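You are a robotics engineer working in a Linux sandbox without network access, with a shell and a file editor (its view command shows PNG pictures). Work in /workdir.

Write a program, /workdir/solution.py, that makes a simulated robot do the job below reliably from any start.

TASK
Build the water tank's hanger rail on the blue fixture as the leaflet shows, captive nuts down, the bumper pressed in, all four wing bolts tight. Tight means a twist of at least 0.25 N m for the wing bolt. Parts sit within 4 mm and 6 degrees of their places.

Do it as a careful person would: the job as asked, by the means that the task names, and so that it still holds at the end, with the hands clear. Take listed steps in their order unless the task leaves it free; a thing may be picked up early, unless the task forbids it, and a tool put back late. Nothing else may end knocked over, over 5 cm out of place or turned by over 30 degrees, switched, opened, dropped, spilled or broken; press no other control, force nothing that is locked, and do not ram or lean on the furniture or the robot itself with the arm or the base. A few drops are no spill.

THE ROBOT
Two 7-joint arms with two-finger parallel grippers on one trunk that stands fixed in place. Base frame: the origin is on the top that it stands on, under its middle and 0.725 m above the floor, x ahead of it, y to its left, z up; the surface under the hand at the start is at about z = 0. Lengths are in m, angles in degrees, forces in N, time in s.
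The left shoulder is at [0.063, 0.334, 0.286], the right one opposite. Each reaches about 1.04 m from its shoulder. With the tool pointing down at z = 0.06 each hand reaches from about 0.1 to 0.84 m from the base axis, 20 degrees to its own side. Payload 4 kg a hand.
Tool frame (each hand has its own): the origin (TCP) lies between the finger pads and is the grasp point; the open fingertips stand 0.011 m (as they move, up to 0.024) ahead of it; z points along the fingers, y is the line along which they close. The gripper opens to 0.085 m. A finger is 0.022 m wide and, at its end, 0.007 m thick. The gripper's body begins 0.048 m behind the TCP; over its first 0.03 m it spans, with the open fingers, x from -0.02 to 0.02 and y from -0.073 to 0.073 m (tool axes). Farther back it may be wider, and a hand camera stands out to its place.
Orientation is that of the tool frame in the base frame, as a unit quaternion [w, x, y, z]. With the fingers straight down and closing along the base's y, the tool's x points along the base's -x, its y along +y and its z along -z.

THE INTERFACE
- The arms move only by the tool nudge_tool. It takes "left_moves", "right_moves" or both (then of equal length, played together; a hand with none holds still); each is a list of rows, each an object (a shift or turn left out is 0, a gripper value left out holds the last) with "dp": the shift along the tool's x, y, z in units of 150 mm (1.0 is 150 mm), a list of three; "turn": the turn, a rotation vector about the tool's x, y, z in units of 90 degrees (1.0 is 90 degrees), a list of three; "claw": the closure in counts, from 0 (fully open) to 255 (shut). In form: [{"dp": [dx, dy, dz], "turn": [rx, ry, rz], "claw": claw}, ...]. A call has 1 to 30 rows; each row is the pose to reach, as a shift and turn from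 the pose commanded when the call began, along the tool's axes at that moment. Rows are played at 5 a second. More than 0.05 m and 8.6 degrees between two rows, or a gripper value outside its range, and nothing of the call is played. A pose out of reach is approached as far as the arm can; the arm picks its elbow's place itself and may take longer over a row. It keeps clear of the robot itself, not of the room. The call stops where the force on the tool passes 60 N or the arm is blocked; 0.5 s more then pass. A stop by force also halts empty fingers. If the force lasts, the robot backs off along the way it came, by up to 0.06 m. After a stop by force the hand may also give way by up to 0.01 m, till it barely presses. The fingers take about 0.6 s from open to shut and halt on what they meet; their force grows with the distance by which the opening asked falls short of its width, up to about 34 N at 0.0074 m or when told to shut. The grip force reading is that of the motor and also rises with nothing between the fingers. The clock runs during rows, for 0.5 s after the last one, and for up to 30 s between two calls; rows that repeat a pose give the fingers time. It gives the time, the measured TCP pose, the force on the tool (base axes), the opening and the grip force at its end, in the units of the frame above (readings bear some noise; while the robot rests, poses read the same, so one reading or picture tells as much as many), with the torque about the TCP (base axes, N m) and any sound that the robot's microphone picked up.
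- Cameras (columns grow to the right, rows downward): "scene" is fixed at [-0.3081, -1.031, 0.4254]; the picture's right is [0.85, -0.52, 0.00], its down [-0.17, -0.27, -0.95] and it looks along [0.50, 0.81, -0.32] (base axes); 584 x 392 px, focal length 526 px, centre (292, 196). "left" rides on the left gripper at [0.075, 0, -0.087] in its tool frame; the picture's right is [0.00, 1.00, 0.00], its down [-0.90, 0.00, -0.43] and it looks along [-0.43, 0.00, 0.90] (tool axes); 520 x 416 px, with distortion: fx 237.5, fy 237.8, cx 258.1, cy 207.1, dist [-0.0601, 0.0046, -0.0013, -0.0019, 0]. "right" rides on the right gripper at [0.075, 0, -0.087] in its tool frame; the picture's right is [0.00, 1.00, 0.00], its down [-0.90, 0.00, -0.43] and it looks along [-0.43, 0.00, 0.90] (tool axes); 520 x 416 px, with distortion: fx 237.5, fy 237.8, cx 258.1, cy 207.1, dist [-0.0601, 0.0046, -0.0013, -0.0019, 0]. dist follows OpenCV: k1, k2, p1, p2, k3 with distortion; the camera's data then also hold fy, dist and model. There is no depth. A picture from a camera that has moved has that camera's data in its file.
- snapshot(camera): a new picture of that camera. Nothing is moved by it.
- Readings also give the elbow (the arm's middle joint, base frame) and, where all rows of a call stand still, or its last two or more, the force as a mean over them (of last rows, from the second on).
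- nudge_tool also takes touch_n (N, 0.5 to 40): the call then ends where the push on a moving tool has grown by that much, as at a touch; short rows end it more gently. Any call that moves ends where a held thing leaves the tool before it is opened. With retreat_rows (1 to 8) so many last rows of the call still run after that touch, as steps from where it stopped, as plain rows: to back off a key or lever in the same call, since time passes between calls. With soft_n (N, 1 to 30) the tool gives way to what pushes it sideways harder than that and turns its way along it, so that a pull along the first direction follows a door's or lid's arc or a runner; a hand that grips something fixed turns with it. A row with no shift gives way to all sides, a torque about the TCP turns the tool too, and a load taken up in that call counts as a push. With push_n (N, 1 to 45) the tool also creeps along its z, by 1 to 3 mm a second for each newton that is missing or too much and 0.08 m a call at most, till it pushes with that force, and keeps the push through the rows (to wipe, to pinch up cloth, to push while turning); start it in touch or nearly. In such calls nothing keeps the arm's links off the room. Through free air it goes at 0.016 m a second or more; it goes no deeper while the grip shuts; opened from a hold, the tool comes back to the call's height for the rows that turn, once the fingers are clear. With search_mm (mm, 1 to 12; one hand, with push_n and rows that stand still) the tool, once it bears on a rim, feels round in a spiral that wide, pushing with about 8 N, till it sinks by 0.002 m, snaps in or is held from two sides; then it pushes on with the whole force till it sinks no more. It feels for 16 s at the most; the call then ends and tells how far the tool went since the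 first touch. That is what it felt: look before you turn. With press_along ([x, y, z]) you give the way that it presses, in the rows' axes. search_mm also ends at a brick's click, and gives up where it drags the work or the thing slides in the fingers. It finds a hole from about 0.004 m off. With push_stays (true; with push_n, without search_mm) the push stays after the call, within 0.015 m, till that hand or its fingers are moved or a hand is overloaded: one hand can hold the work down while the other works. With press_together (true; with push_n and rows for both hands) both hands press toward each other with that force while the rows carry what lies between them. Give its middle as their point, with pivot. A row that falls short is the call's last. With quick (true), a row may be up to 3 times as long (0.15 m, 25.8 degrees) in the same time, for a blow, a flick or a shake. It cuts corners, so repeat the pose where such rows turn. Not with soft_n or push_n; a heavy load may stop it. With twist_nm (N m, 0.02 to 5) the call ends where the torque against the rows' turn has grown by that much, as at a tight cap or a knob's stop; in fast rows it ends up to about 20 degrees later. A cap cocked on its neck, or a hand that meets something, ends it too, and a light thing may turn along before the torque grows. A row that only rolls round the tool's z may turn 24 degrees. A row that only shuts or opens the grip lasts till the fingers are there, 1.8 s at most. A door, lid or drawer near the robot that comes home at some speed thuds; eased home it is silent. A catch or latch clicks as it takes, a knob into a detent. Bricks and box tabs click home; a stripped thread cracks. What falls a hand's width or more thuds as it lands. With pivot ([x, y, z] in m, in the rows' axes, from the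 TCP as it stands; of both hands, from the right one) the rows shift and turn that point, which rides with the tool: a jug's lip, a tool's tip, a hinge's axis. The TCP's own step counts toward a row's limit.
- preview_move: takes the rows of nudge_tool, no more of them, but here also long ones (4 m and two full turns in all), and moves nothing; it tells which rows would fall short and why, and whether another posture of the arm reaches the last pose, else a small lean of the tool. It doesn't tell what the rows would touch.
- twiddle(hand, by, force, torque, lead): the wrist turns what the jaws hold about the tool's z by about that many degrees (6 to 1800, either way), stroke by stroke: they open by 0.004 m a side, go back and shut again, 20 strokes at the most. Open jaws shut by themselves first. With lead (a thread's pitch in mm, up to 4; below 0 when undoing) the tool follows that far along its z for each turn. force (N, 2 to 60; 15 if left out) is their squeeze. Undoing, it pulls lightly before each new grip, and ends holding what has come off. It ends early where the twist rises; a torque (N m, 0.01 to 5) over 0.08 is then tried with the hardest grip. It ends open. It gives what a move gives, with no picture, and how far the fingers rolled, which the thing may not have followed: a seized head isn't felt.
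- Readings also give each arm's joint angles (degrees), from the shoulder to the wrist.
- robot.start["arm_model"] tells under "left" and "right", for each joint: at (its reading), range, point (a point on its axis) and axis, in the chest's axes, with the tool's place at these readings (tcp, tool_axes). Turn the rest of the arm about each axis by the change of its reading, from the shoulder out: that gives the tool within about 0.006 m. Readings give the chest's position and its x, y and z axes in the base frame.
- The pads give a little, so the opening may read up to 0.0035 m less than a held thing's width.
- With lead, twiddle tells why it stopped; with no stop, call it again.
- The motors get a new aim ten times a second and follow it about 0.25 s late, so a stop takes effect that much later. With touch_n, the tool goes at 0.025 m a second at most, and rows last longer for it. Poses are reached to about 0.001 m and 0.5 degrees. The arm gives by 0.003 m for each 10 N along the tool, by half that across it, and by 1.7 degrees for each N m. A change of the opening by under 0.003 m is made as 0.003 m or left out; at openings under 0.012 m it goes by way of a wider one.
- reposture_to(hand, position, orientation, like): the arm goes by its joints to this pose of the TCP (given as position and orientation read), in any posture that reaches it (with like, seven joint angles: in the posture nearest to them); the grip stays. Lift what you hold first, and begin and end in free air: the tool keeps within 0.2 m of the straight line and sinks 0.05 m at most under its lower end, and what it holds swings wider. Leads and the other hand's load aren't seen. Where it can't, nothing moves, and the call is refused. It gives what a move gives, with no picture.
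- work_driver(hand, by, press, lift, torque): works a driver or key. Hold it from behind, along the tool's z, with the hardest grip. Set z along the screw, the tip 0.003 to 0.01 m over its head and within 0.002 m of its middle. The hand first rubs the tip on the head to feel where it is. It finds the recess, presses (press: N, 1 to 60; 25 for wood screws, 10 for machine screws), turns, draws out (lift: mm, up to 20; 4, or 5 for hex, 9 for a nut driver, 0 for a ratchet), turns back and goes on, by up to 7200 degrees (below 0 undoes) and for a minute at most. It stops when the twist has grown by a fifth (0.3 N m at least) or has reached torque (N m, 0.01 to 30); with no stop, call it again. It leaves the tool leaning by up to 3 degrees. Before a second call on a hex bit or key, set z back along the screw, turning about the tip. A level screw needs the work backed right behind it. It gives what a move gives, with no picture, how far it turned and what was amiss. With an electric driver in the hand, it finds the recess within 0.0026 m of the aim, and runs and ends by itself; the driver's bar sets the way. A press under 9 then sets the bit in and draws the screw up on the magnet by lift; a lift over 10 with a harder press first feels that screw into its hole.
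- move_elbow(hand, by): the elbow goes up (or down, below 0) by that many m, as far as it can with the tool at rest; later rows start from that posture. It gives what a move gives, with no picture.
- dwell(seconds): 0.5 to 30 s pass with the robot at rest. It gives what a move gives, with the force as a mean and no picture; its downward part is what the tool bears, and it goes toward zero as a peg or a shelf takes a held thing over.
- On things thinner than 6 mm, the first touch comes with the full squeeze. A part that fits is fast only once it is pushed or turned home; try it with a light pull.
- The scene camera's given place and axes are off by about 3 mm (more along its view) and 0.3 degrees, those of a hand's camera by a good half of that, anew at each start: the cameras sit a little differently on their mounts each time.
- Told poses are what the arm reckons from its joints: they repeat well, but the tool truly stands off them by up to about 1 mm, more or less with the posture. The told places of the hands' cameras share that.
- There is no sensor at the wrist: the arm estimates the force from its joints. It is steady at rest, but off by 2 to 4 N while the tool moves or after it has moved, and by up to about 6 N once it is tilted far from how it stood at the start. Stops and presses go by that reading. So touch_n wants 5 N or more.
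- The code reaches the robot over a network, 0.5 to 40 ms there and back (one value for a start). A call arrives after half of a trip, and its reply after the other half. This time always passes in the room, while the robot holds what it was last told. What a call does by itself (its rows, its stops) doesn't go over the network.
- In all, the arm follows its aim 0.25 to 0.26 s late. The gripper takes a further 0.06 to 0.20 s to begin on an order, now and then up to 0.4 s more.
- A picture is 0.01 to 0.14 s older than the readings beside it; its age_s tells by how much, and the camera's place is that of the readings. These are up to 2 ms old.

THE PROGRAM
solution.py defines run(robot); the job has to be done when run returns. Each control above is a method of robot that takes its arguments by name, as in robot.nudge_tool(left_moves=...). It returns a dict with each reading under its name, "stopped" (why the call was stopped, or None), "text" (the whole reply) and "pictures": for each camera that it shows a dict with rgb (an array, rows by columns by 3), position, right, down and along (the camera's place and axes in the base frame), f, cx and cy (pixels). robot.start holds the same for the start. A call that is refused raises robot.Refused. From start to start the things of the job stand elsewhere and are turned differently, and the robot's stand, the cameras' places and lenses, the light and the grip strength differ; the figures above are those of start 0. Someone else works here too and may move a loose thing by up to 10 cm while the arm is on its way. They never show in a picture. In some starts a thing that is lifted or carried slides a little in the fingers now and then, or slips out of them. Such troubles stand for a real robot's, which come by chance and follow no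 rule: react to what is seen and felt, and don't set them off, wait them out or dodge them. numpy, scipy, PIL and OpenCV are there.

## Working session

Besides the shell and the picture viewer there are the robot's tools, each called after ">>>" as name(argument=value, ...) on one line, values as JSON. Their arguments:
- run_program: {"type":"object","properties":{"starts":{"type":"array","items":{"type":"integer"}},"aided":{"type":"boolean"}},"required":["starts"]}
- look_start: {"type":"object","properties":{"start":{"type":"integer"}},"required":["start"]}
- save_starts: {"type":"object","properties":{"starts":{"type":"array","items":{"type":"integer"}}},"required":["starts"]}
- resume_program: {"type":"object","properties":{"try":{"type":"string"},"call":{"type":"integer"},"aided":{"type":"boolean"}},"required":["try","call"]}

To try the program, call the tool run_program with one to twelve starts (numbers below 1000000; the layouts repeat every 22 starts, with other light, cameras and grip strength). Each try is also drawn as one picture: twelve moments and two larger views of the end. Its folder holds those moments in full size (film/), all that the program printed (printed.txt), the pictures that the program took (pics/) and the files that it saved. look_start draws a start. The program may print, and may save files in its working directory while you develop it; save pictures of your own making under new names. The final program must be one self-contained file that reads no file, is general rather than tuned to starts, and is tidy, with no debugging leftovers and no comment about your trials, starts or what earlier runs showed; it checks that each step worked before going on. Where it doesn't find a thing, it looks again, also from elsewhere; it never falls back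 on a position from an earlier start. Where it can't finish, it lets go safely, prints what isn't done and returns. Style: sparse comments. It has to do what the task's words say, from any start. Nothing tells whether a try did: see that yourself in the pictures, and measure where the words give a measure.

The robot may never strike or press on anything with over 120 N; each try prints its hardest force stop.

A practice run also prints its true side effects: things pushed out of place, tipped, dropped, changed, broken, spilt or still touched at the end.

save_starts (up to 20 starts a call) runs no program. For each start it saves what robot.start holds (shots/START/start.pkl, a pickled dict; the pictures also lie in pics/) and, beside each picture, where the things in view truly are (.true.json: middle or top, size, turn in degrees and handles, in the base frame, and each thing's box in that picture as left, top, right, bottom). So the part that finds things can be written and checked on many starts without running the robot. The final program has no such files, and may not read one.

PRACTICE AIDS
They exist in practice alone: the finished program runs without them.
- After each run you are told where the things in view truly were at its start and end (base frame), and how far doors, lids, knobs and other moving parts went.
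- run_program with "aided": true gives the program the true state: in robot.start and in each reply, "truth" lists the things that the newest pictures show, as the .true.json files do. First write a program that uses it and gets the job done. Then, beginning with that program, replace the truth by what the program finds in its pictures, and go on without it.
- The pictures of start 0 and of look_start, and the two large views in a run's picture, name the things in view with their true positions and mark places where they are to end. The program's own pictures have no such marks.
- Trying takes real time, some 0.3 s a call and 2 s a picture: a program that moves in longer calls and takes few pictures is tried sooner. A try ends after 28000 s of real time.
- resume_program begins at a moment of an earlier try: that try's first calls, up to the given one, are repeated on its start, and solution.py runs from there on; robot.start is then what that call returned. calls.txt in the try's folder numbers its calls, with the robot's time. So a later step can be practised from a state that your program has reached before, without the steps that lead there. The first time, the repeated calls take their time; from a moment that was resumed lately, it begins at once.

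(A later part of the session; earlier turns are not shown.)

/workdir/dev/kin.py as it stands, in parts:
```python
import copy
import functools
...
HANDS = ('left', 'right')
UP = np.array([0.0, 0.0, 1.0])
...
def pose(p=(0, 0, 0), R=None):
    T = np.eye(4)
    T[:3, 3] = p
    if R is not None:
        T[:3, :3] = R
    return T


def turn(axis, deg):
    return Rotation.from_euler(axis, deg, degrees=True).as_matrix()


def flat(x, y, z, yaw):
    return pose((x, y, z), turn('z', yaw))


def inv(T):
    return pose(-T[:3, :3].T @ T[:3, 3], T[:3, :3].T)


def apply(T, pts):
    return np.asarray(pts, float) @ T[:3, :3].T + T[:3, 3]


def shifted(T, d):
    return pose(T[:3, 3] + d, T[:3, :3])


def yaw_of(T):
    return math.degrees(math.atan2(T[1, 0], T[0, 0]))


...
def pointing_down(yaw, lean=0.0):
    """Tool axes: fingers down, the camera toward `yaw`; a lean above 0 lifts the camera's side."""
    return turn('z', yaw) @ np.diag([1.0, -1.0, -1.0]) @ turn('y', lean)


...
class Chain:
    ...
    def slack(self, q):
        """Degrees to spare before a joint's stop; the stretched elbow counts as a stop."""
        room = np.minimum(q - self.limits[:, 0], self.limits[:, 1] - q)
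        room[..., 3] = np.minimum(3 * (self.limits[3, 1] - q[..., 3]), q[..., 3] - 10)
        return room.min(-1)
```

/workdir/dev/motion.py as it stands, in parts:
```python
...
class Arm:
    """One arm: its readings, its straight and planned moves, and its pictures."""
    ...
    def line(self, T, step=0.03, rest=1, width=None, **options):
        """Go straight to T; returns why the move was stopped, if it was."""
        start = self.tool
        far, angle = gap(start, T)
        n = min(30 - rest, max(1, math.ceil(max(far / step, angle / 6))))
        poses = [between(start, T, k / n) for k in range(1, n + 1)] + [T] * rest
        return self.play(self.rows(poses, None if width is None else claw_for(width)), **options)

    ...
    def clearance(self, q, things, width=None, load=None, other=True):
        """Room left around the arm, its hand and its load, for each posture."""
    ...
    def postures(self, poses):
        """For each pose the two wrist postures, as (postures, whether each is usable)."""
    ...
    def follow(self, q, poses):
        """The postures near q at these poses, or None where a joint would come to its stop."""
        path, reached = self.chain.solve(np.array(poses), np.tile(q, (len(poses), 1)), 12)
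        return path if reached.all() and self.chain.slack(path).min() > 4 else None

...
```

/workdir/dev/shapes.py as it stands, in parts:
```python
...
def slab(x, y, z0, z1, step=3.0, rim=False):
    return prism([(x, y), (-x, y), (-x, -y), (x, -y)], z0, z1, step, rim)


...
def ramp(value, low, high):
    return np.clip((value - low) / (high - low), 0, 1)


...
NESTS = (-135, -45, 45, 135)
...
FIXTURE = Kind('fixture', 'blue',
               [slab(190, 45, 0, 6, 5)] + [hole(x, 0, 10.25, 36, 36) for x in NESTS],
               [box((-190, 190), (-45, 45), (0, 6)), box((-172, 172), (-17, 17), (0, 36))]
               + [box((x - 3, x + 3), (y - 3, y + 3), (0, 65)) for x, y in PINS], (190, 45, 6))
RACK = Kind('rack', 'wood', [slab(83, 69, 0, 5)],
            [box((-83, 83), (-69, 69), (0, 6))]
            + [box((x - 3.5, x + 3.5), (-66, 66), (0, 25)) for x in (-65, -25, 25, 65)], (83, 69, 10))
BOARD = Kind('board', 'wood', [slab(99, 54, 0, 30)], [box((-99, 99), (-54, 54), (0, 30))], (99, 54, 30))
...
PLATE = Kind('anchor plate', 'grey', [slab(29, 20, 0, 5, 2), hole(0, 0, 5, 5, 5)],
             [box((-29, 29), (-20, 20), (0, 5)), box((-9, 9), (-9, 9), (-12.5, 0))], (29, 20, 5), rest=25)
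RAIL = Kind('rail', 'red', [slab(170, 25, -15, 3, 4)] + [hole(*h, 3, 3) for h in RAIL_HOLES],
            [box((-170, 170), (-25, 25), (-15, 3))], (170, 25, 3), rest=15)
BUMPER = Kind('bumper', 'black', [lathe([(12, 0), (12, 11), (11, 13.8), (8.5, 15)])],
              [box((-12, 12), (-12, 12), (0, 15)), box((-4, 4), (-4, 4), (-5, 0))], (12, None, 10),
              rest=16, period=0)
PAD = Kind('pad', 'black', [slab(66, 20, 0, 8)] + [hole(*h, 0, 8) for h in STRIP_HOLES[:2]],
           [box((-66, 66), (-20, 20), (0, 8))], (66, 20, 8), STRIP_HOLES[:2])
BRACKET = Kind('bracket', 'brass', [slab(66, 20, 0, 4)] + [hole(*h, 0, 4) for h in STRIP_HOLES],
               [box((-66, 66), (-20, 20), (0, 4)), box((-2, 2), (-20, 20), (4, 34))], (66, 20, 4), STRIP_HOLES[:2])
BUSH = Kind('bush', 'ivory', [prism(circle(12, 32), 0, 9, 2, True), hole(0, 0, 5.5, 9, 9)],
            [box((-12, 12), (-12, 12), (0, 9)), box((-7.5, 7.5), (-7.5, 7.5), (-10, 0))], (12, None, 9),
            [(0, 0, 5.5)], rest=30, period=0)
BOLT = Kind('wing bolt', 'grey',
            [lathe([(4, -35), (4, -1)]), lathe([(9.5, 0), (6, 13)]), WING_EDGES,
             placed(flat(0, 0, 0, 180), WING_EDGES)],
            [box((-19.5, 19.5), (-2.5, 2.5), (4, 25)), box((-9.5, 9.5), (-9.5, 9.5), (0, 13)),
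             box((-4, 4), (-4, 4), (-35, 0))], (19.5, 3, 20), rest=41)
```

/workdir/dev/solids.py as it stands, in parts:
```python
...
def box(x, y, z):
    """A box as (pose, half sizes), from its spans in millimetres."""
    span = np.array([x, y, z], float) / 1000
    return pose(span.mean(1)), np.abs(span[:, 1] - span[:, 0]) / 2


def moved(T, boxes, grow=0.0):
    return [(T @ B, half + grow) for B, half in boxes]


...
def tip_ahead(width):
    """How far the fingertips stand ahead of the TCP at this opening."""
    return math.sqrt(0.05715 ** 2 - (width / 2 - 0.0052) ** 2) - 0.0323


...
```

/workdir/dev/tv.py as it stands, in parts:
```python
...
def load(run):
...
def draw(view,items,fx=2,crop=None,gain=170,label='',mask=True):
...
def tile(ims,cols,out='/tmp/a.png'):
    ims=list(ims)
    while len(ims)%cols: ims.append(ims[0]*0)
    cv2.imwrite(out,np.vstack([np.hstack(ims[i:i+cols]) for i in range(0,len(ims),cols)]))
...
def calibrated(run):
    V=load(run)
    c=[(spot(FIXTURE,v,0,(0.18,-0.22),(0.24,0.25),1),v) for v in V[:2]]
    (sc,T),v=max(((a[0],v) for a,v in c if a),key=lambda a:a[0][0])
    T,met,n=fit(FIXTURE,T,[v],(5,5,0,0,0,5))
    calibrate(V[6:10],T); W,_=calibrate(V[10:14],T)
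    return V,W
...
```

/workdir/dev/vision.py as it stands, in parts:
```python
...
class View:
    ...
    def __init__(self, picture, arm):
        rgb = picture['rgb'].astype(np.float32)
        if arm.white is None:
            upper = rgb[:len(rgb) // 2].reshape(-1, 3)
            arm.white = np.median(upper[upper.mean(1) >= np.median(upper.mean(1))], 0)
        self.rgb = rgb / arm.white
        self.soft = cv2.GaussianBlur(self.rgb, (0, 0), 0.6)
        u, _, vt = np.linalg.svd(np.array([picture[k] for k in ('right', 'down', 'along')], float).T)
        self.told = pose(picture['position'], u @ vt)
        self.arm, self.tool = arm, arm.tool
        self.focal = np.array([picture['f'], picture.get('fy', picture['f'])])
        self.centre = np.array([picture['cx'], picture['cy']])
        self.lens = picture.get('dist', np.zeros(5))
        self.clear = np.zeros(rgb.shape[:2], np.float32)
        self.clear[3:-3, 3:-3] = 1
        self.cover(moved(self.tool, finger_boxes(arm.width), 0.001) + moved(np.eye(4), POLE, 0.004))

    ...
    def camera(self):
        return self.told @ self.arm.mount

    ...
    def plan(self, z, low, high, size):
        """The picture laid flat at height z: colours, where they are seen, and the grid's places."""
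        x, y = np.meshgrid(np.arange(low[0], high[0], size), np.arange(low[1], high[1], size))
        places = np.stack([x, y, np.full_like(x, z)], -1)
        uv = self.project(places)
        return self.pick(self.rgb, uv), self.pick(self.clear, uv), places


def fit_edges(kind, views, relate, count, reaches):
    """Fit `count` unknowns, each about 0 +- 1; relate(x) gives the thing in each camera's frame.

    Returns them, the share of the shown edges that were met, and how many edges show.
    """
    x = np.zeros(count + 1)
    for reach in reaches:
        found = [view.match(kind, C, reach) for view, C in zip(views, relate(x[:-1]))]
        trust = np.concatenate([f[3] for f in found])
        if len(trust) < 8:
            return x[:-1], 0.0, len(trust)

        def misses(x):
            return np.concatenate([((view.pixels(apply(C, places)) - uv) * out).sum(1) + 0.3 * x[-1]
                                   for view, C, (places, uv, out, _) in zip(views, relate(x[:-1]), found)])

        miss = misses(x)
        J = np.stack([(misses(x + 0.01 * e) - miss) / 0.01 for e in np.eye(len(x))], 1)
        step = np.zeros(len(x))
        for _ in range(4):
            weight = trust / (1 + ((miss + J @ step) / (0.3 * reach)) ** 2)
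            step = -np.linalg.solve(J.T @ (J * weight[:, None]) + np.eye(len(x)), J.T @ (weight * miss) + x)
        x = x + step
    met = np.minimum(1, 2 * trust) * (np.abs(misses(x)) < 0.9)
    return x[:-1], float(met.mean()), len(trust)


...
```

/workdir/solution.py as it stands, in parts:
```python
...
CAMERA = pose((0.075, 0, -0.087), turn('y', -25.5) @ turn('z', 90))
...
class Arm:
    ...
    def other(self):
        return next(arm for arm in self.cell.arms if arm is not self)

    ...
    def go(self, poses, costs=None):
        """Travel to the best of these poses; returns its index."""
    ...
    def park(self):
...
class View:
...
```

View /tmp/a.png

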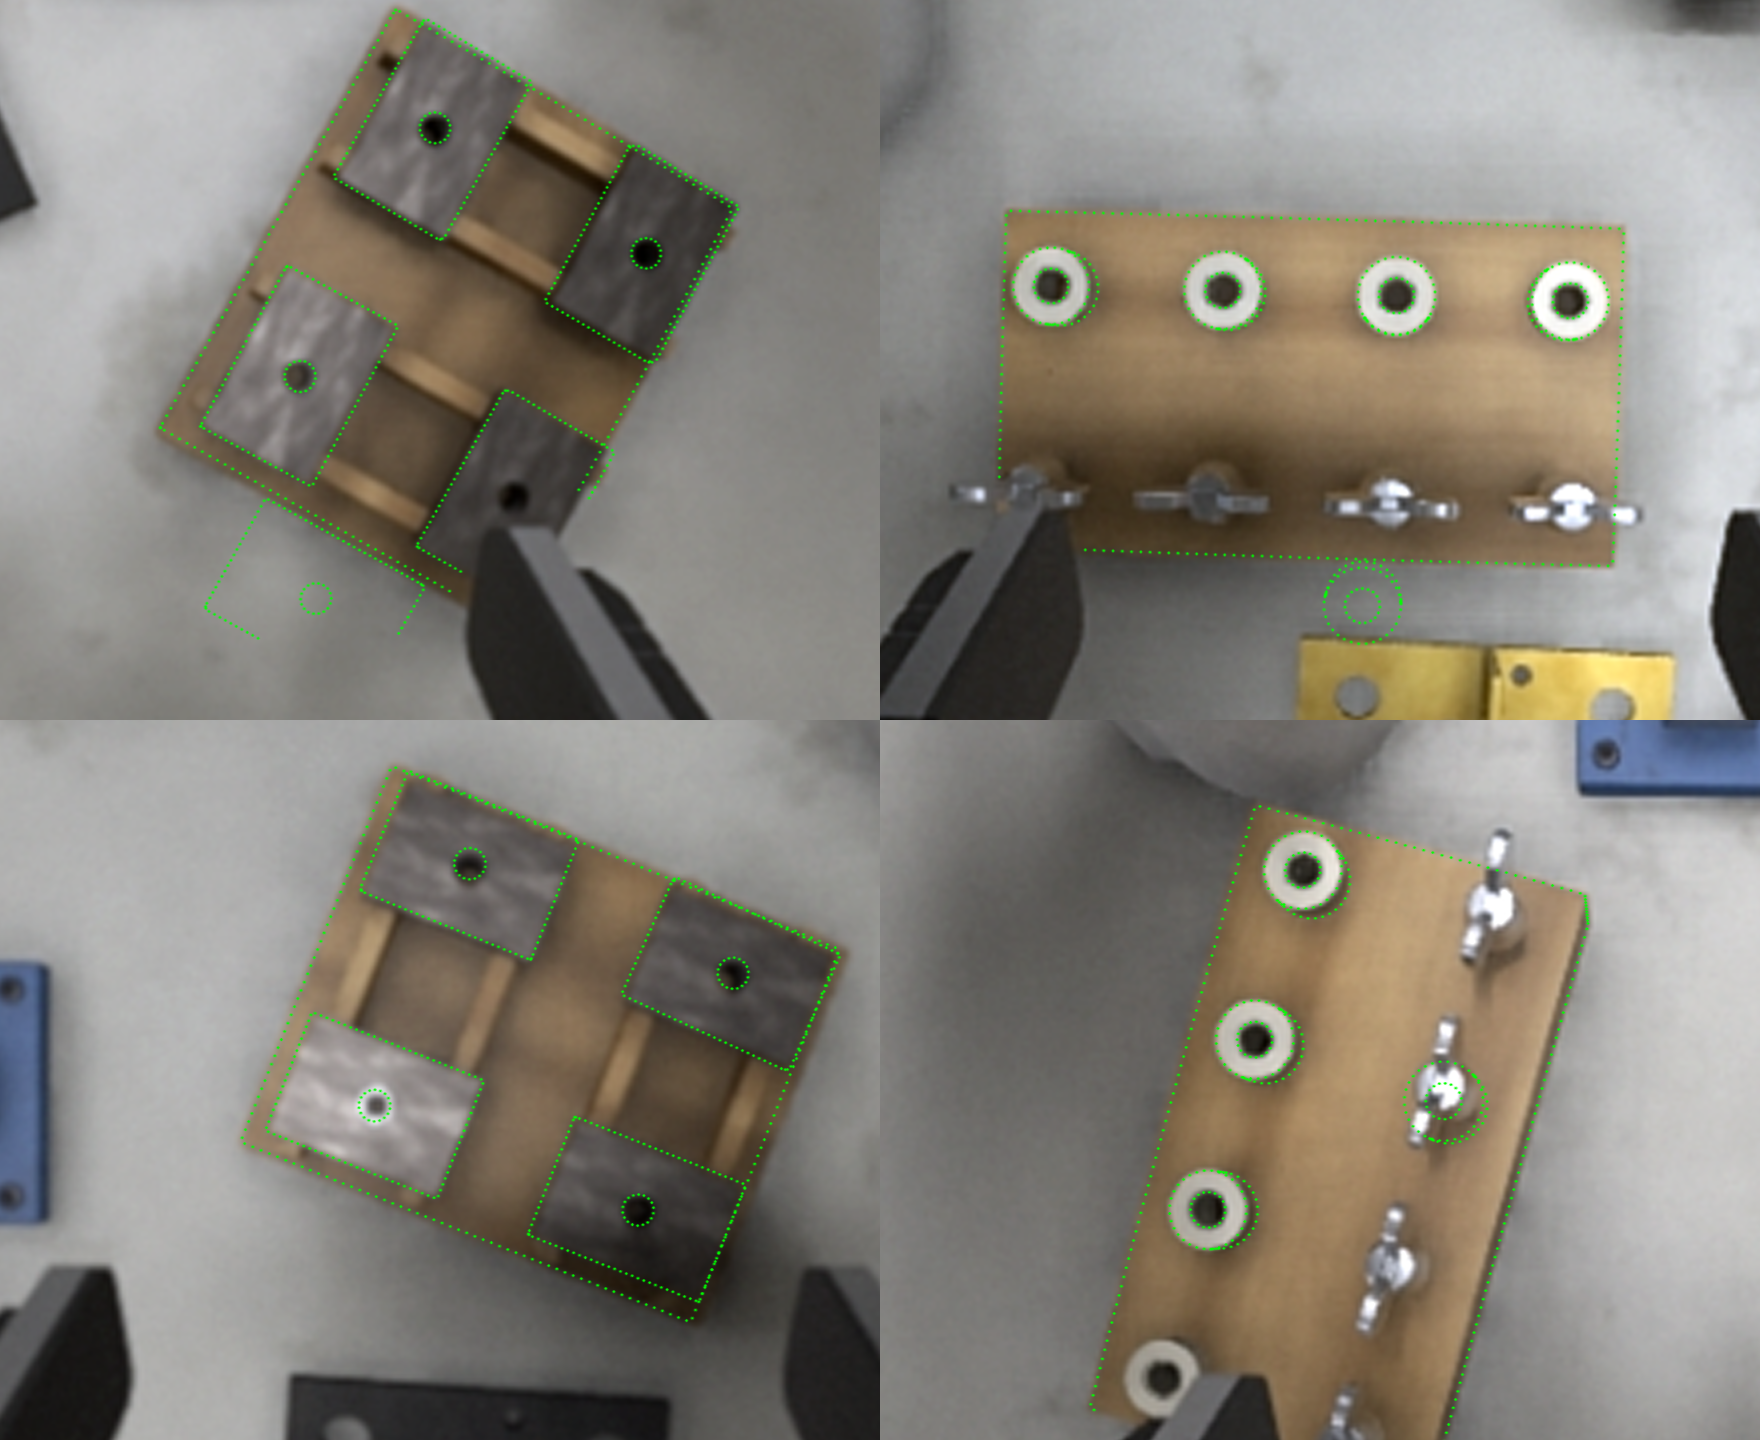

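```bash
cd /workdir; python3 - <<'E'
s=open('dev/vision.py').read()
s=s.replace("self.soft = cv2.GaussianBlur(self.rgb, (0, 0), 0.6)","self.soft = cv2.GaussianBlur(2 * self.rgb - self.rgb.mean(2, keepdims=True), (0, 0), 0.6)")
s=s.replace("trust / (1 + ((miss","share * trust / (1 + ((miss")
s=s.replace("        miss = misses(x)\n        J =","        miss = misses(x)\n        share = min(1.0, 150 / len(trust))\n        J =")
open('dev/vision.py','w').write(s)
s=open('dev/shapes.py').read()
s=s.replace("[slab(83, 69, 0, 5)]","[slab(85, 70, 0, 5)]").replace("box((-83, 83), (-69, 69), (0, 6))","box((-85, 85), (-70, 70), (0, 6))").replace("(83, 69, 10)","(85, 70, 10)")
open('dev/shapes.py','w').write(s)
E
cat > dev/plan.py <<'E'


# ---------------------------------------------------------------- planning

CLUTTER = 0.095
HOVER = 0.045
LEANS = (0, 12, -12, 22, -22, 30, -30, 37, -37, 44, -44)
ROUND = tuple(range(0, 360, 15))


class Thing:
    def __init__(self, kind, T):
        self.kind, self.T, self.seated = kind, T, False

    @property
    def boxes(self):
        return moved(self.T, self.kind.boxes)


class Grip:
    """A way to hold a part: across `width`, between two heights of it (mm), the camera toward a heading."""

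    def __init__(self, width, low, high, headings=(0, 180), cost=0.0):
        self.width, self.low, self.high = width / 1000, low / 1000, high / 1000
        self.headings, self.cost = headings, cost
        self.wide, self.loose = self.width + 0.016, max(0.014, self.width + 0.009)

    def tool(self, heading, lean):
        """The tool in the part's frame, with the pads' touch centred on the part."""
        R = pointing_down(heading, lean)
        x, z = np.meshgrid(np.linspace(-0.011, 0.011, 23), tip_ahead(self.width) - np.linspace(0, 0.037, 38))
        pad = np.c_[x.ravel(), np.zeros(x.size), z.ravel()] @ R.T
        lift = self.low - pad[:, 2].min()
        touch = pad[pad[:, 2] + lift <= self.high].mean(0)
        return pose((-touch[0], -touch[1], lift), R)


GRIPS = {PLATE: [Grip(40, -5, 5)], RAIL: [Grip(50, -12, 3)], BUMPER: [Grip(24, 1.5, 12, ROUND)],
         PAD: [Grip(40, 1.5, 8)], BRACKET: [Grip(4, 16, 34, (90, 270)), Grip(40, 1.5, 8, cost=1.0)],
         BUSH: [Grip(24, 1.5, 9, ROUND)], BOLT: [Grip(4.4, 14, 25)]}

Plan = collections.namedtuple('Plan', 'arm grip hold start goal end cost')


def best_stance(cell, arm, tools, width, thing, near, costs=0.0):
    """Of these tool poses the best one that the arm can come down to: (cost, index, posture above it)."""
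    q, usable = arm.postures(tools)
    cost = (np.abs(q - near).max(2) / 150 + ramp(arm.chain.slack(q), 30, 6) + ramp(np.abs(q[..., 4]), 70, 125)
            + np.reshape(costs, (-1, 1)))
    things = cell.obstacles(thing)
    for k in np.argsort(np.where(usable, cost, np.inf), axis=None)[:usable.sum()]:
        i, j = divmod(k, 2)
        if arm.clearance(q[i, j], things, width, [], False)[0] < 0:
            continue
        path = arm.follow(q[i, j], [shifted(tools[i], z * UP) for z in (0.015, 0.04, 0.08, 0.12)])
        if path is not None and arm.clearance(path, things, width, [], False).min() >= 0:
            return cost[i, j], i, path[-1]
    return None


def plan_move(cell, thing, goal, arms=None, source=None):
    """The easiest way to take a thing from `source` and set it down at `goal`, or None."""
    source = thing.T if source is None else source
    yaws = (0, 180) if thing.kind.period and thing.kind is not BOLT else ROUND
    best = None
    for lean, grip, arm in itertools.product(LEANS, GRIPS[thing.kind], arms or cell.arms):
        cost = grip.cost + (abs(lean) / 20) ** 2
        if best and cost > best.cost:
            continue
        holds = [grip.tool(heading, lean) for heading in grip.headings]
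        pick = best_stance(cell, arm, [source @ G for G in holds], grip.wide, thing, arm.joints)
        if not pick:
            continue
        hold = holds[pick[1]]
        goals = [goal @ flat(0, 0, 0, yaw) for yaw in yaws]
        put = best_stance(cell, arm, [S @ hold for S in goals], grip.loose, thing, pick[2])
        if put and (not best or cost + pick[0] + put[0] < best.cost):
            best = Plan(arm, grip, hold, pick[2], goals[put[1]], put[2], cost + pick[0] + put[0])
    return best
E
sed -i 's/^import copy/import collections\nimport copy/' dev/kin.py
cat > dev/tp.py <<'E'
import pickle, json, sys, time
exec(''.join(open(f'/workdir/dev/{n}.py').read() for n in ('kin','solids','shapes','vision','motion','plan')))
class R: pass
class FakeCell:
    def __init__(s,n):
        s.robot=R(); s.robot.start=s.reply=pickle.load(open(f'/workdir/shots/{n}/start.pkl','rb'))
        s.arms=[Arm(s,h) for h in HANDS]
        th={}
        for c in ['scene','right','left']:
            for t in json.load(open(f'/workdir/shots/{n}/pics/000_{c}.true.json'))['things']: th[(t['name'],tuple(t['centre']))]=t
        th=list(th.values())
        s.y=0.215 if [t for t in th if 'rail' in t['name']][0]['centre'][1]>0 else -0.185
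        s.fix=flat(0.21,s.y,0,-90)
        s.things=[Thing(FIXTURE,s.fix)]
        for kind in (PLATE,RAIL,BUMPER,PAD,BRACKET,BUSH,BOLT):
            for t in th:
                if kind.name in t['name']: s.things.append(Thing(kind,flat(*t['centre'][:2],kind.rest,t['yaw'])))
        b=[t.T for t in s.things if t.kind is BUSH]
        if len(b)==4: s.things.append(Thing(BOARD,flat(*np.mean(b,0)[:2,3],0,yaw_of(b[0]))@pose((0,0.031,0))))
        b=[t.T for t in s.things if t.kind is PLATE]
        if len(b)>=3:
            loc=np.array([apply(inv(b[0]),T[:3,3]) for T in b]); c=(loc.max(0)+loc.min(0))/2
            s.things.append(Thing(RACK,b[0]@pose(c-[0,0,0.025])))
    def room(s):
        y=1000*s.y
        return [box((700, 900), (-1200, 1200), (0, 1500)), box((-500, 900), (y + 625, y + 800), (0, 1500)), box((-500, 900), (y - 900, y - 780), (0, 1500)),
                (pose((0.415, s.y, 0), turn('y', 27)) @ pose((0.05, 0, 0.16)), np.array([0.05, 0.24, 0.17])),
                box((480,700),(-1200,1200),(0,110))]
    def obstacles(s,but=None):
        return s.room()+[box((-300,900),(-1200,1200),(-100,0))]+[b for t in s.things if t is not but for b in t.boxes]
SEATS=[(PLATE,NESTS,36),(RAIL,(0,),41),(BUMPER,(0,),44),(PAD,(-90,90),44),(BRACKET,(-90,90),52),(BUSH,NESTS,56),(BOLT,NESTS,71)]
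def lean_of(p): return math.degrees(math.asin(np.clip(p.hold[2,0],-1,1)))
if __name__=='__main__':
  for n in map(int,sys.argv[1:]):
    c=FakeCell(n); t0=time.time(); o='%d %s'%(n,'A' if c.y<0 else 'B')
    for kind,xs,z in SEATS:
        o+=' '+kind.name.split()[-1][:3]+':'
        for t,x in zip([t for t in c.things if t.kind is kind],xs[::1 if c.y>0 else -1]):
            goal=c.fix@pose((x/1000,0,z/1000))
            p=plan_move(c,t,goal)
            o+='--,' if p is None else '%s%d%s,'%(p.arm.name[0],round(lean_of(p)),'' if p.grip is GRIPS[kind][0] else 'w')
            t.T=goal
    print(o,'%.0fs'%(time.time()-t0),flush=True)
E
(python3 dev/tp.py 0 1 2 3 4 5 6 7 8 9 10 > /tmp/p1.txt &  python3 dev/tp.py 11 12 13 14 15 16 17 18 19 20 21 > /tmp/p2.txt; wait); cat /tmp/p1.txt /tmp/p2.txt
```

```text
0 A pla:--,r-22,l-12, rai:l0, bum: pad:l0,l0, bra:r-22,r0, bus:r-30,r-22,r-12,r-12, bol:l22,r-22,r-12,r0, 2s
1 B pla:--,l-30,l-12, rai:r0, bum: pad:r37,--, bra:r0,r0, bus:r12,r12,l-12,l0, bol:r-12,r0,l-12,l0, 2s
2 B pla:l-37,l-30,l-12,l-22, rai:r0, bum: pad:r30,--, bra:r0,r0, bus:r12,r12,l-12,l0, bol:r-12,r0,r-12, 2s
3 A pla:--,l-12,r0,r0, rai:l0, bum: pad:l0,--, bra:r-22,r0, bus:r-30,r-22,r-12,r-12, bol:r-22,r-22,r-12, 2s
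4 B pla:l-37,l-30,l-12,l-12, rai:r0, bum: pad:l-37,--, bra:r-12,r0, bus:r12,r12,l-12,l0, bol:r12,r0,r-12, 2s
5 A pla:--,l0,l-12,l0, rai:l0, bum: pad:l0,--, bra:l30w,r0, bus:r-30,r-22,r-12,r0, bol:r-22,r-12,r-12, 2s
6 B pla:l-37, rai:r0, bum:r0, pad:l-37,l-12, bra:r0,r-12, bus:r12,r12,l-12,l0, bol:r12,r0,r-12,l0, 1s
7 B pla:l-37,l-30,l-12,l-22, rai:r0, bum: pad:l-37,--, bra:r0,r0, bus:r12,r12,l-12,l-12, bol:r-12,r0,r-12, 2s
8 A pla:--,l-12,r-12,l0, rai:l0, bum: pad:l0,--, bra:r-22,r0, bus:r-30,r-22,r-12,r-12, bol:r-22,r-22,r-12, 2s
9 B pla:l-37,l-30,l-12,l-22, rai:r0, bum: pad:l-37,--, bra:r12w,r-12, bus:r12,r12,l-12,l0, bol:r-12,r0,r-12, 2s
10 A pla:--,r-22,r-12,r0, rai:l0, bum: pad:l0,l-37, bra:r-22,r0, bus:--,r-22,r-12,r-12, bol:r-30,r-22,r-12, 2s
11 A pla:--,l-12,l-12,l0, rai:l0, bum: pad:l0,--, bra:l22w,r0, bus:l22,r-22,r-12,r-12, bol:r-22,r-12,r-12, 1s
12 B pla:l-37,l-30,l-12,l-12, rai:r0, bum: pad:l-37,l-12, bra:r0,r0, bus:r12,r12,r12,l0, bol:r12,r0,r-12, 2s
13 A pla:--,l-12,l-12,l0, rai:l0, bum: pad:l0,l12, bra:r-22,r0, bus:r-30,r-22,r-12,r0, bol:r-30,r-22,r-12, 1s
14 B pla:--,l-30,l-12, rai:r0, bum: pad:l-37,--, bra:r0,r0, bus:r12,r12,l-12,l0, bol:r12,r0,r-12,l0, 2s
15 A pla:--,l-22,l-12, rai:l0, bum: pad:l0,l0, bra:r-22,r0, bus:r-30,r-22,r-12,r0, bol:r-30,r-22,r-12,r0, 1s
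16 B pla:--,l-30,l-12,l-12, rai:r0, bum: pad:r37,l-12, bra:r0,r0, bus:r12,r12,l-12,l0, bol:r-12,r0,r-12, 2s
17 A pla:--,l-12,r-12,r0, rai:l0, bum: pad:l0,l0, bra:r-22,r-12, bus:r-30,r-22,r-12,r0, bol:r-22,r-22,r-12, 1s
18 B pla:l-37,l-30,l-12,l-22, rai:r0, bum: pad:l-37,l-44, bra:r0,r0, bus:r12,r12,l-12,l-12, bol:r-12,r-12,r-12, 2s
19 A pla:l-12,--,l-12,l0, rai:l0, bum: pad:l0,--, bra:r-22,r0, bus:r-30,r-22,r-12,r0, bol:r-22,r-12,r-12, 1s
20 A pla:l-12,l-22,l-12,l0, rai:l0, bum: pad:l0,--, bra:r-22,r0, bus:r-22,r-22,r-12,r0, bol:l22,r-12,r-12, 1s
21 B pla:l-37,l-30,l-12,l-12, rai:r0, bum: pad:l-37,l-12, bra:r0,r0, bus:r12,r12,l-12,l-12, bol:r-12,r-12,r-12, 2s
```

```bash
cd /workdir; cat > /tmp/t4.py <<'E'
exec(open('/workdir/dev/tv.py').read())
ims=[]
for run in sys.argv[1:]:
    V,W=calibrated(run); y=W[1,3]
    acc=None
    for v in (V[0],V[1],V[3],V[5],V[6],V[10],V[8],V[12]):
        rgb,seen,pl=v.plan(0.0,(0.25,y-0.62),(0.62,y+0.62),0.0014)
        d=np.linalg.norm(pl-v.camera[:3,3],axis=2); w=seen/d**6
        acc=(rgb*w[...,None],w) if acc is None else (acc[0]+rgb*w[...,None],acc[1]+w)
    a=np.clip(acc[0]/(acc[1][...,None]+1e-9)*170,0,255).astype(np.uint8)[:,:,::-1].copy()
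    for x in (0.4,0.45,0.5,0.55): cv2.line(a,(int((x-0.25)/0.0014),0),(int((x-0.25)/0.0014),2000),(0,255,0),1); cv2.putText(a,str(x),(int((x-0.25)/0.0014)-12,12),0,0.35,(0,0,255),1)
    for k in range(-6,7): cv2.putText(a,'-%d'%k,(0,int((k*0.1+0.62)/0.0014)+4),0,0.35,(0,0,255),1)
    ims.append(a)
h=min(i.shape[0] for i in ims)
tile([i[:h] for i in ims],6)
E
python3 /tmp/t4.py 009_start2 009_start9 009_start5 009_start10 008_start0 008_start1
```

```text
(no output)
```

View /tmp/a.png

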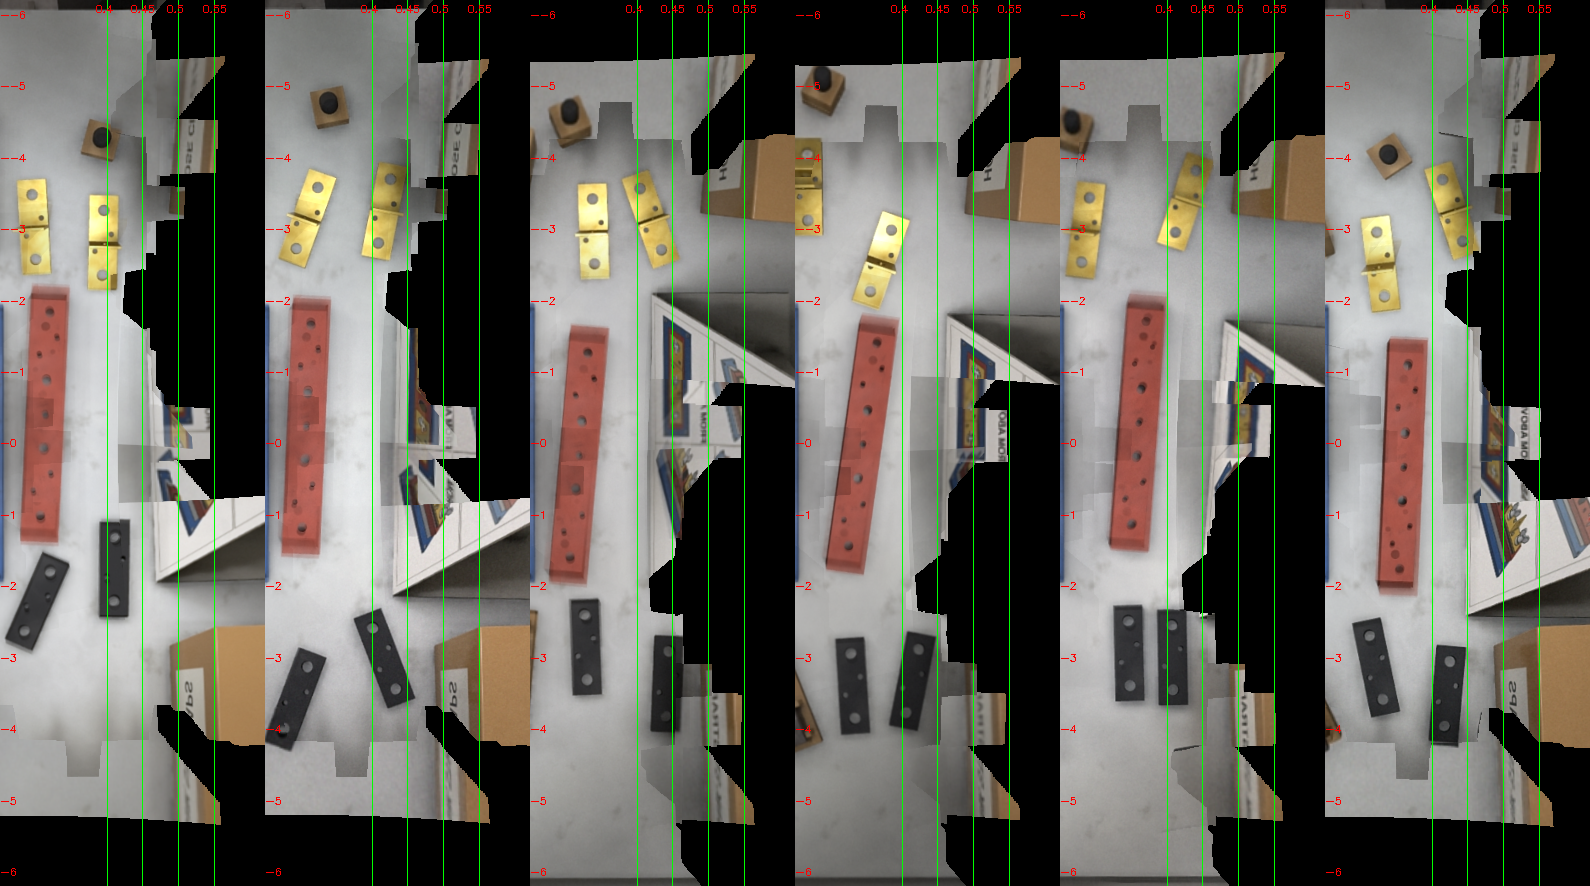

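```bash
cd /workdir; cat > /tmp/tail1.py <<'E'

import pickle
LOG = []
_look = Arm.look
def look(self):
    picture = self.robot.snapshot(camera=self.name)['pictures'][self.name]
    LOG.append(dict(cam=self.name, picture=picture, tool=self.tool, width=self.width, q=self.joints))
    return View(picture, self)
Arm.look = look
class Cell:
    def __init__(s, robot):
        s.robot = robot; s.reply = robot.start
        s.arms = [Arm(s, h) for h in HANDS]
        s.slab = box((-300, 900), (-1200, 1200), (-100, 1000 * CLUTTER))
        s.y = None
    def room(s):
        y = 1000 * s.y
        return [box((700, 900), (-1200, 1200), (0, 1500)), box((-500, 900), (y + 625, y + 800), (0, 1500)), box((-500, 900), (y - 900, y - 780), (0, 1500)),
                (pose((0.415, s.y, 0), turn('y', 27)) @ pose((0.05, 0, 0.16)), np.array([0.05, 0.24, 0.17]))]
def run(robot):
    c = Cell(robot)
    t = [t for t in robot.start['truth'] if t['name'] == 'channel rail'][0]
    c.y = 0.215 if t['centre'][1] > 0 else -0.185
    def view(arm, p, h, yaws, leans=(25,)):
        poses = []; costs = []
        for dy in range(-30, 31, 10):
          for yaw in yaws:
            for lean in leans:
                R = pointing_down(yaw + dy, lean) @ CAMERA[:3, :3]
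                poses.append(pose(np.array(p) - h * R[:, 2], R) @ inv(CAMERA)); costs.append(abs(dy) / 10)
        try:
            i = arm.go(poses, costs)
            c.reply = robot.dwell(seconds=0.5)
            arm.look()
        except Trouble as e: print('TROUBLE', arm.name, p, e)
    L, R = c.arms
    view(L, (0.33, 0.2, 0), 0.45, (180,))
    view(R, (0.33, -0.2, 0), 0.45, (180,))
    view(L, (0.42, c.y + 0.3, 0), 0.42, (0,))
    view(L, (0.45, c.y + 0.3, 0), 0.42, (0,), (0,))
    view(R, (0.42, c.y - 0.3, 0), 0.42, (0,))
    view(R, (0.45, c.y - 0.3, 0), 0.42, (0,), (0,))
    for arm in (R, L):
        arm.other.park()
        for yaw in (180, 90, 0, -90):
            view(arm, (0.21, c.y - 0.05 * np.sign(c.y) * (abs(arm.chain.shoulder[1] - c.y) < 0.3), 0.03), 0.25, (yaw,), (25, 10, 40))
    pickle.dump(LOG, open('log.pkl', 'wb'))
E
cat dev/{kin,solids,shapes,vision,motion,plan}.py /tmp/tail1.py > solution.py; python3 -c "import ast;ast.parse(open('/workdir/solution.py').read())"
```

```text
(no output)
```

>>> run_program(starts=[3,4,7,8], aided=true)

```text
start 3: the program ran to its end; ended at 120 s after 48 calls; force stops 0; side effects: none; picture: runs/010_start3/film.png
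truly, at the start (base frame, m): welded anchor plate middle [0.112, 0.197, 0.021], turned -88.0 degrees; welded anchor plate middle [0.115, 0.107, 0.021], turned -88.0 degrees; welded anchor plate middle [0.192, 0.199, 0.021], turned -88.0 degrees; welded anchor plate middle [0.195, 0.109, 0.021], turned -88.0 degrees; channel rail middle [0.336, -0.203, 0.009], turned -93.0 degrees; rubber pad middle [0.32, 0.104, 0.004], turned -100.0 degrees; strap bracket middle [0.302, -0.463, 0.017], turned -66.0 degrees; rubber pad middle [0.43, 0.139, 0.004], turned -108.0 degrees; strap bracket middle [0.421, -0.477, 0.017], turned -85.0 degrees; flanged bush middle [0.113, -0.436, 0.03], turned -106.0 degrees; flanged bush middle [0.099, -0.488, 0.03], turned -106.0 degrees; flanged bush middle [0.084, -0.54, 0.03], turned -106.0 degrees; flanged bush middle [0.07, -0.592, 0.03], turned -106.0 degrees; wing bolt middle [0.173, -0.453, 0.036], turned -106.0 degrees; wing bolt middle [0.159, -0.505, 0.036], turned -106.0 degrees; wing bolt middle [0.144, -0.557, 0.036], turned -106.0 degrees
truly, at the end (base frame, m): welded anchor plate middle [0.112, 0.197, 0.021], turned -88.0 degrees; welded anchor plate middle [0.115, 0.107, 0.021], turned -88.0 degrees; welded anchor plate middle [0.192, 0.199, 0.021], turned -88.0 degrees; welded anchor plate middle [0.195, 0.109, 0.021], turned -88.0 degrees; channel rail middle [0.336, -0.203, 0.009], turned -93.0 degrees; rubber pad middle [0.32, 0.104, 0.004], turned -100.0 degrees; strap bracket middle [0.302, -0.463, 0.017], turned -66.0 degrees; rubber pad middle [0.43, 0.139, 0.004], turned -108.0 degrees; strap bracket middle [0.421, -0.477, 0.017], turned -85.0 degrees; flanged bush middle [0.113, -0.436, 0.03], turned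 -106.0 degrees; flanged bush middle [0.099, -0.488, 0.03], turned -106.0 degrees; flanged bush middle [0.084, -0.54, 0.03], turned -106.0 degrees; flanged bush middle [0.07, -0.592, 0.03], turned -106.0 degrees; wing bolt middle [0.173, -0.453, 0.036], turned -106.0 degrees; wing bolt middle [0.159, -0.505, 0.036], turned -106.0 degrees; wing bolt middle [0.144, -0.557, 0.036], turned -106.0 degrees

start 4: the program ran to its end; ended at 138 s after 48 calls; force stops 0; side effects: none; picture: runs/010_start4/film.png
truly, at the start (base frame, m): welded anchor plate middle [0.143, 0.584, 0.021], turned -99.0 degrees; welded anchor plate middle [0.129, 0.495, 0.021], turned -99.0 degrees; welded anchor plate middle [0.222, 0.572, 0.021], turned -99.0 degrees; welded anchor plate middle [0.208, 0.483, 0.021], turned -99.0 degrees; channel rail middle [0.307, 0.249, 0.009], turned -86.0 degrees; rubber pad middle [0.319, 0.528, 0.004], turned -76.0 degrees; strap bracket middle [0.331, -0.067, 0.017], turned -73.0 degrees; rubber pad middle [0.416, 0.525, 0.004], turned -116.0 degrees; strap bracket middle [0.421, -0.109, 0.017], turned -82.0 degrees; flanged bush middle [0.175, -0.054, 0.03], turned -101.0 degrees; flanged bush middle [0.165, -0.107, 0.03], turned -101.0 degrees; flanged bush middle [0.155, -0.16, 0.03], turned -101.0 degrees; flanged bush middle [0.145, -0.213, 0.03], turned -101.0 degrees; wing bolt middle [0.236, -0.066, 0.036], turned -101.0 degrees; wing bolt middle [0.226, -0.119, 0.036], turned -101.0 degrees; wing bolt middle [0.216, -0.172, 0.036], turned -101.0 degrees
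truly, at the end (base frame, m): welded anchor plate middle [0.143, 0.584, 0.021], turned -99.0 degrees; channel rail middle [0.307, 0.249, 0.009], turned -86.0 degrees; rubber pad middle [0.319, 0.528, 0.004], turned -76.0 degrees; strap bracket middle [0.331, -0.067, 0.017], turned -73.0 degrees; rubber pad middle [0.416, 0.525, 0.004], turned -116.0 degrees; strap bracket middle [0.421, -0.109, 0.017], turned -82.0 degrees; flanged bush middle [0.175, -0.054, 0.03], turned -101.0 degrees; flanged bush middle [0.165, -0.107, 0.03], turned -101.0 degrees; flanged bush middle [0.155, -0.16, 0.03], turned -101.0 degrees; flanged bush middle [0.145, -0.213, 0.03], turned -101.0 degrees; wing bolt middle [0.236, -0.066, 0.036], turned -101.0 degrees; wing bolt middle [0.226, -0.119, 0.036], turned -101.0 degrees; wing bolt middle [0.216, -0.172, 0.036], turned -101.0 degrees; wing bolt middle [0.206, -0.225, 0.036], turned -101.0 degrees; rubber bumper middle [0.335, -0.188, 0.021], turned -102.0 degrees; leaflet middle [0.517, 0.22, 0.133], turned -92.0 degrees

start 7: the program ran to its end; ended at 127 s after 49 calls; force stops 0; side effects: none; picture: runs/010_start7/film.png
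truly, at the start (base frame, m): welded anchor plate middle [0.076, 0.577, 0.021], turned -90.0 degrees; welded anchor plate middle [0.076, 0.487, 0.021], turned -90.0 degrees; welded anchor plate middle [0.156, 0.577, 0.021], turned -90.0 degrees; welded anchor plate middle [0.156, 0.487, 0.021], turned -90.0 degrees; channel rail middle [0.359, 0.235, 0.009], turned -89.0 degrees; rubber pad middle [0.347, 0.557, 0.004], turned -92.0 degrees; strap bracket middle [0.307, -0.054, 0.017], turned -77.0 degrees; rubber pad middle [0.43, 0.454, 0.004], turned -92.0 degrees; strap bracket middle [0.403, -0.095, 0.017], turned -101.0 degrees; flanged bush middle [0.141, -0.041, 0.03], turned -101.0 degrees; flanged bush middle [0.13, -0.094, 0.03], turned -101.0 degrees; flanged bush middle [0.119, -0.147, 0.03], turned -101.0 degrees; flanged bush middle [0.109, -0.2, 0.03], turned -101.0 degrees; wing bolt middle [0.201, -0.053, 0.036], turned -101.0 degrees; wing bolt middle [0.191, -0.106, 0.036], turned -101.0 degrees; wing bolt middle [0.18, -0.159, 0.036], turned -101.0 degrees
truly, at the end (base frame, m): welded anchor plate middle [0.076, 0.577, 0.021], turned -90.0 degrees; welded anchor plate middle [0.076, 0.487, 0.021], turned -90.0 degrees; welded anchor plate middle [0.156, 0.577, 0.021], turned -90.0 degrees; channel rail middle [0.359, 0.235, 0.009], turned -89.0 degrees; strap bracket middle [0.307, -0.054, 0.017], turned -77.0 degrees; rubber pad middle [0.43, 0.454, 0.004], turned -92.0 degrees; strap bracket middle [0.403, -0.095, 0.017], turned -101.0 degrees; flanged bush middle [0.141, -0.041, 0.03], turned -101.0 degrees; flanged bush middle [0.13, -0.094, 0.03], turned -101.0 degrees; flanged bush middle [0.119, -0.147, 0.03], turned -101.0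 degrees; flanged bush middle [0.109, -0.2, 0.03], turned -101.0 degrees; wing bolt middle [0.201, -0.053, 0.036], turned -101.0 degrees; wing bolt middle [0.191, -0.106, 0.036], turned -101.0 degrees; wing bolt middle [0.18, -0.159, 0.036], turned -101.0 degrees; wing bolt middle [0.17, -0.212, 0.036], turned -101.0 degrees; rubber bumper middle [0.283, -0.247, 0.021], turned -62.0 degrees

start 8: the program ran to its end; ended at 120 s after 48 calls; force stops 0; side effects: none; picture: runs/010_start8/film.png
truly, at the start (base frame, m): welded anchor plate middle [0.165, 0.221, 0.021], turned -90.0 degrees; welded anchor plate middle [0.166, 0.131, 0.021], turned -90.0 degrees; welded anchor plate middle [0.245, 0.221, 0.021], turned -90.0 degrees; welded anchor plate middle [0.246, 0.131, 0.021], turned -90.0 degrees; channel rail middle [0.335, -0.22, 0.009], turned -80.0 degrees; rubber pad middle [0.336, 0.046, 0.004], turned -101.0 degrees; strap bracket middle [0.262, -0.54, 0.017], turned -97.0 degrees; rubber pad middle [0.432, 0.073, 0.004], turned -83.0 degrees; strap bracket middle [0.379, -0.503, 0.017], turned -94.0 degrees; flanged bush middle [0.123, -0.445, 0.03], turned -112.0 degrees; flanged bush middle [0.103, -0.495, 0.03], turned -112.0 degrees; flanged bush middle [0.083, -0.545, 0.03], turned -112.0 degrees; flanged bush middle [0.063, -0.595, 0.03], turned -112.0 degrees; wing bolt middle [0.181, -0.468, 0.036], turned -112.0 degrees; wing bolt middle [0.161, -0.518, 0.036], turned -112.0 degrees; wing bolt middle [0.14, -0.568, 0.036], turned -112.0 degrees
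truly, at the end (base frame, m): welded anchor plate middle [0.165, 0.221, 0.021], turned -90.0 degrees; welded anchor plate middle [0.166, 0.131, 0.021], turned -90.0 degrees; welded anchor plate middle [0.245, 0.221, 0.021], turned -90.0 degrees; welded anchor plate middle [0.246, 0.131, 0.021], turned -90.0 degrees; channel rail middle [0.335, -0.22, 0.009], turned -80.0 degrees; rubber pad middle [0.336, 0.046, 0.004], turned -101.0 degrees; strap bracket middle [0.262, -0.54, 0.017], turned -97.0 degrees; strap bracket middle [0.379, -0.503, 0.017], turned -94.0 degrees; flanged bush middle [0.123, -0.445, 0.03], turned -112.0 degrees; flanged bush middle [0.103, -0.495, 0.03], turned -112.0 degrees; flanged bush middle [0.083, -0.545, 0.03], turned -112.0 degrees; flanged bush middle [0.063, -0.595, 0.03], turned -112.0 degrees; wing bolt middle [0.181, -0.468, 0.036], turned -112.0 degrees; wing bolt middle [0.161, -0.518, 0.036], turned -112.0 degrees; wing bolt middle [0.14, -0.568, 0.036], turned -112.0 degrees; wing bolt middle [0.12, -0.618, 0.036], turned -112.0 degrees
```

```bash
cd /workdir; cat > /tmp/t5.py <<'E'
exec(open('/workdir/dev/tv.py').read())
ims=[]
for run in sys.argv[1:]:
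    V,W=calibrated(run); y=W[1,3]
    for i in (2,3,4,5): ims.append(draw(V[i],[],0.95,mask=False,label=run+' %d'%i))
tile(ims,4)
E
python3 /tmp/t5.py 010_start3 010_start4 010_start7; grep -h -A12 '"leaflet"' shots/*/pics/*.true.json | tr -d ' \n' | cut -c1-900; python3 - <<'E'
import json,glob
for s in range(22):
    for f in glob.glob(f'/workdir/shots/{s}/pics/*.true.json'):
        t=[t for t in json.load(open(f))['things'] if t['name'] not in('welded anchor plate','channel rail','rubber pad','strap bracket','flanged bush','wing bolt')]
        if t: print(s,[(a['name'],a['centre'],a['yaw'],a['size']) for a in t]); break
E
```

```text
6 [('rubber bumper', [0.349, -0.187, 0.021], -80.0, [0.024, 0.024, 0.02]), ('carton of tank straps', [0.565, 0.625, 0.05], -92.0, [0.26, 0.15, 0.1])]
```

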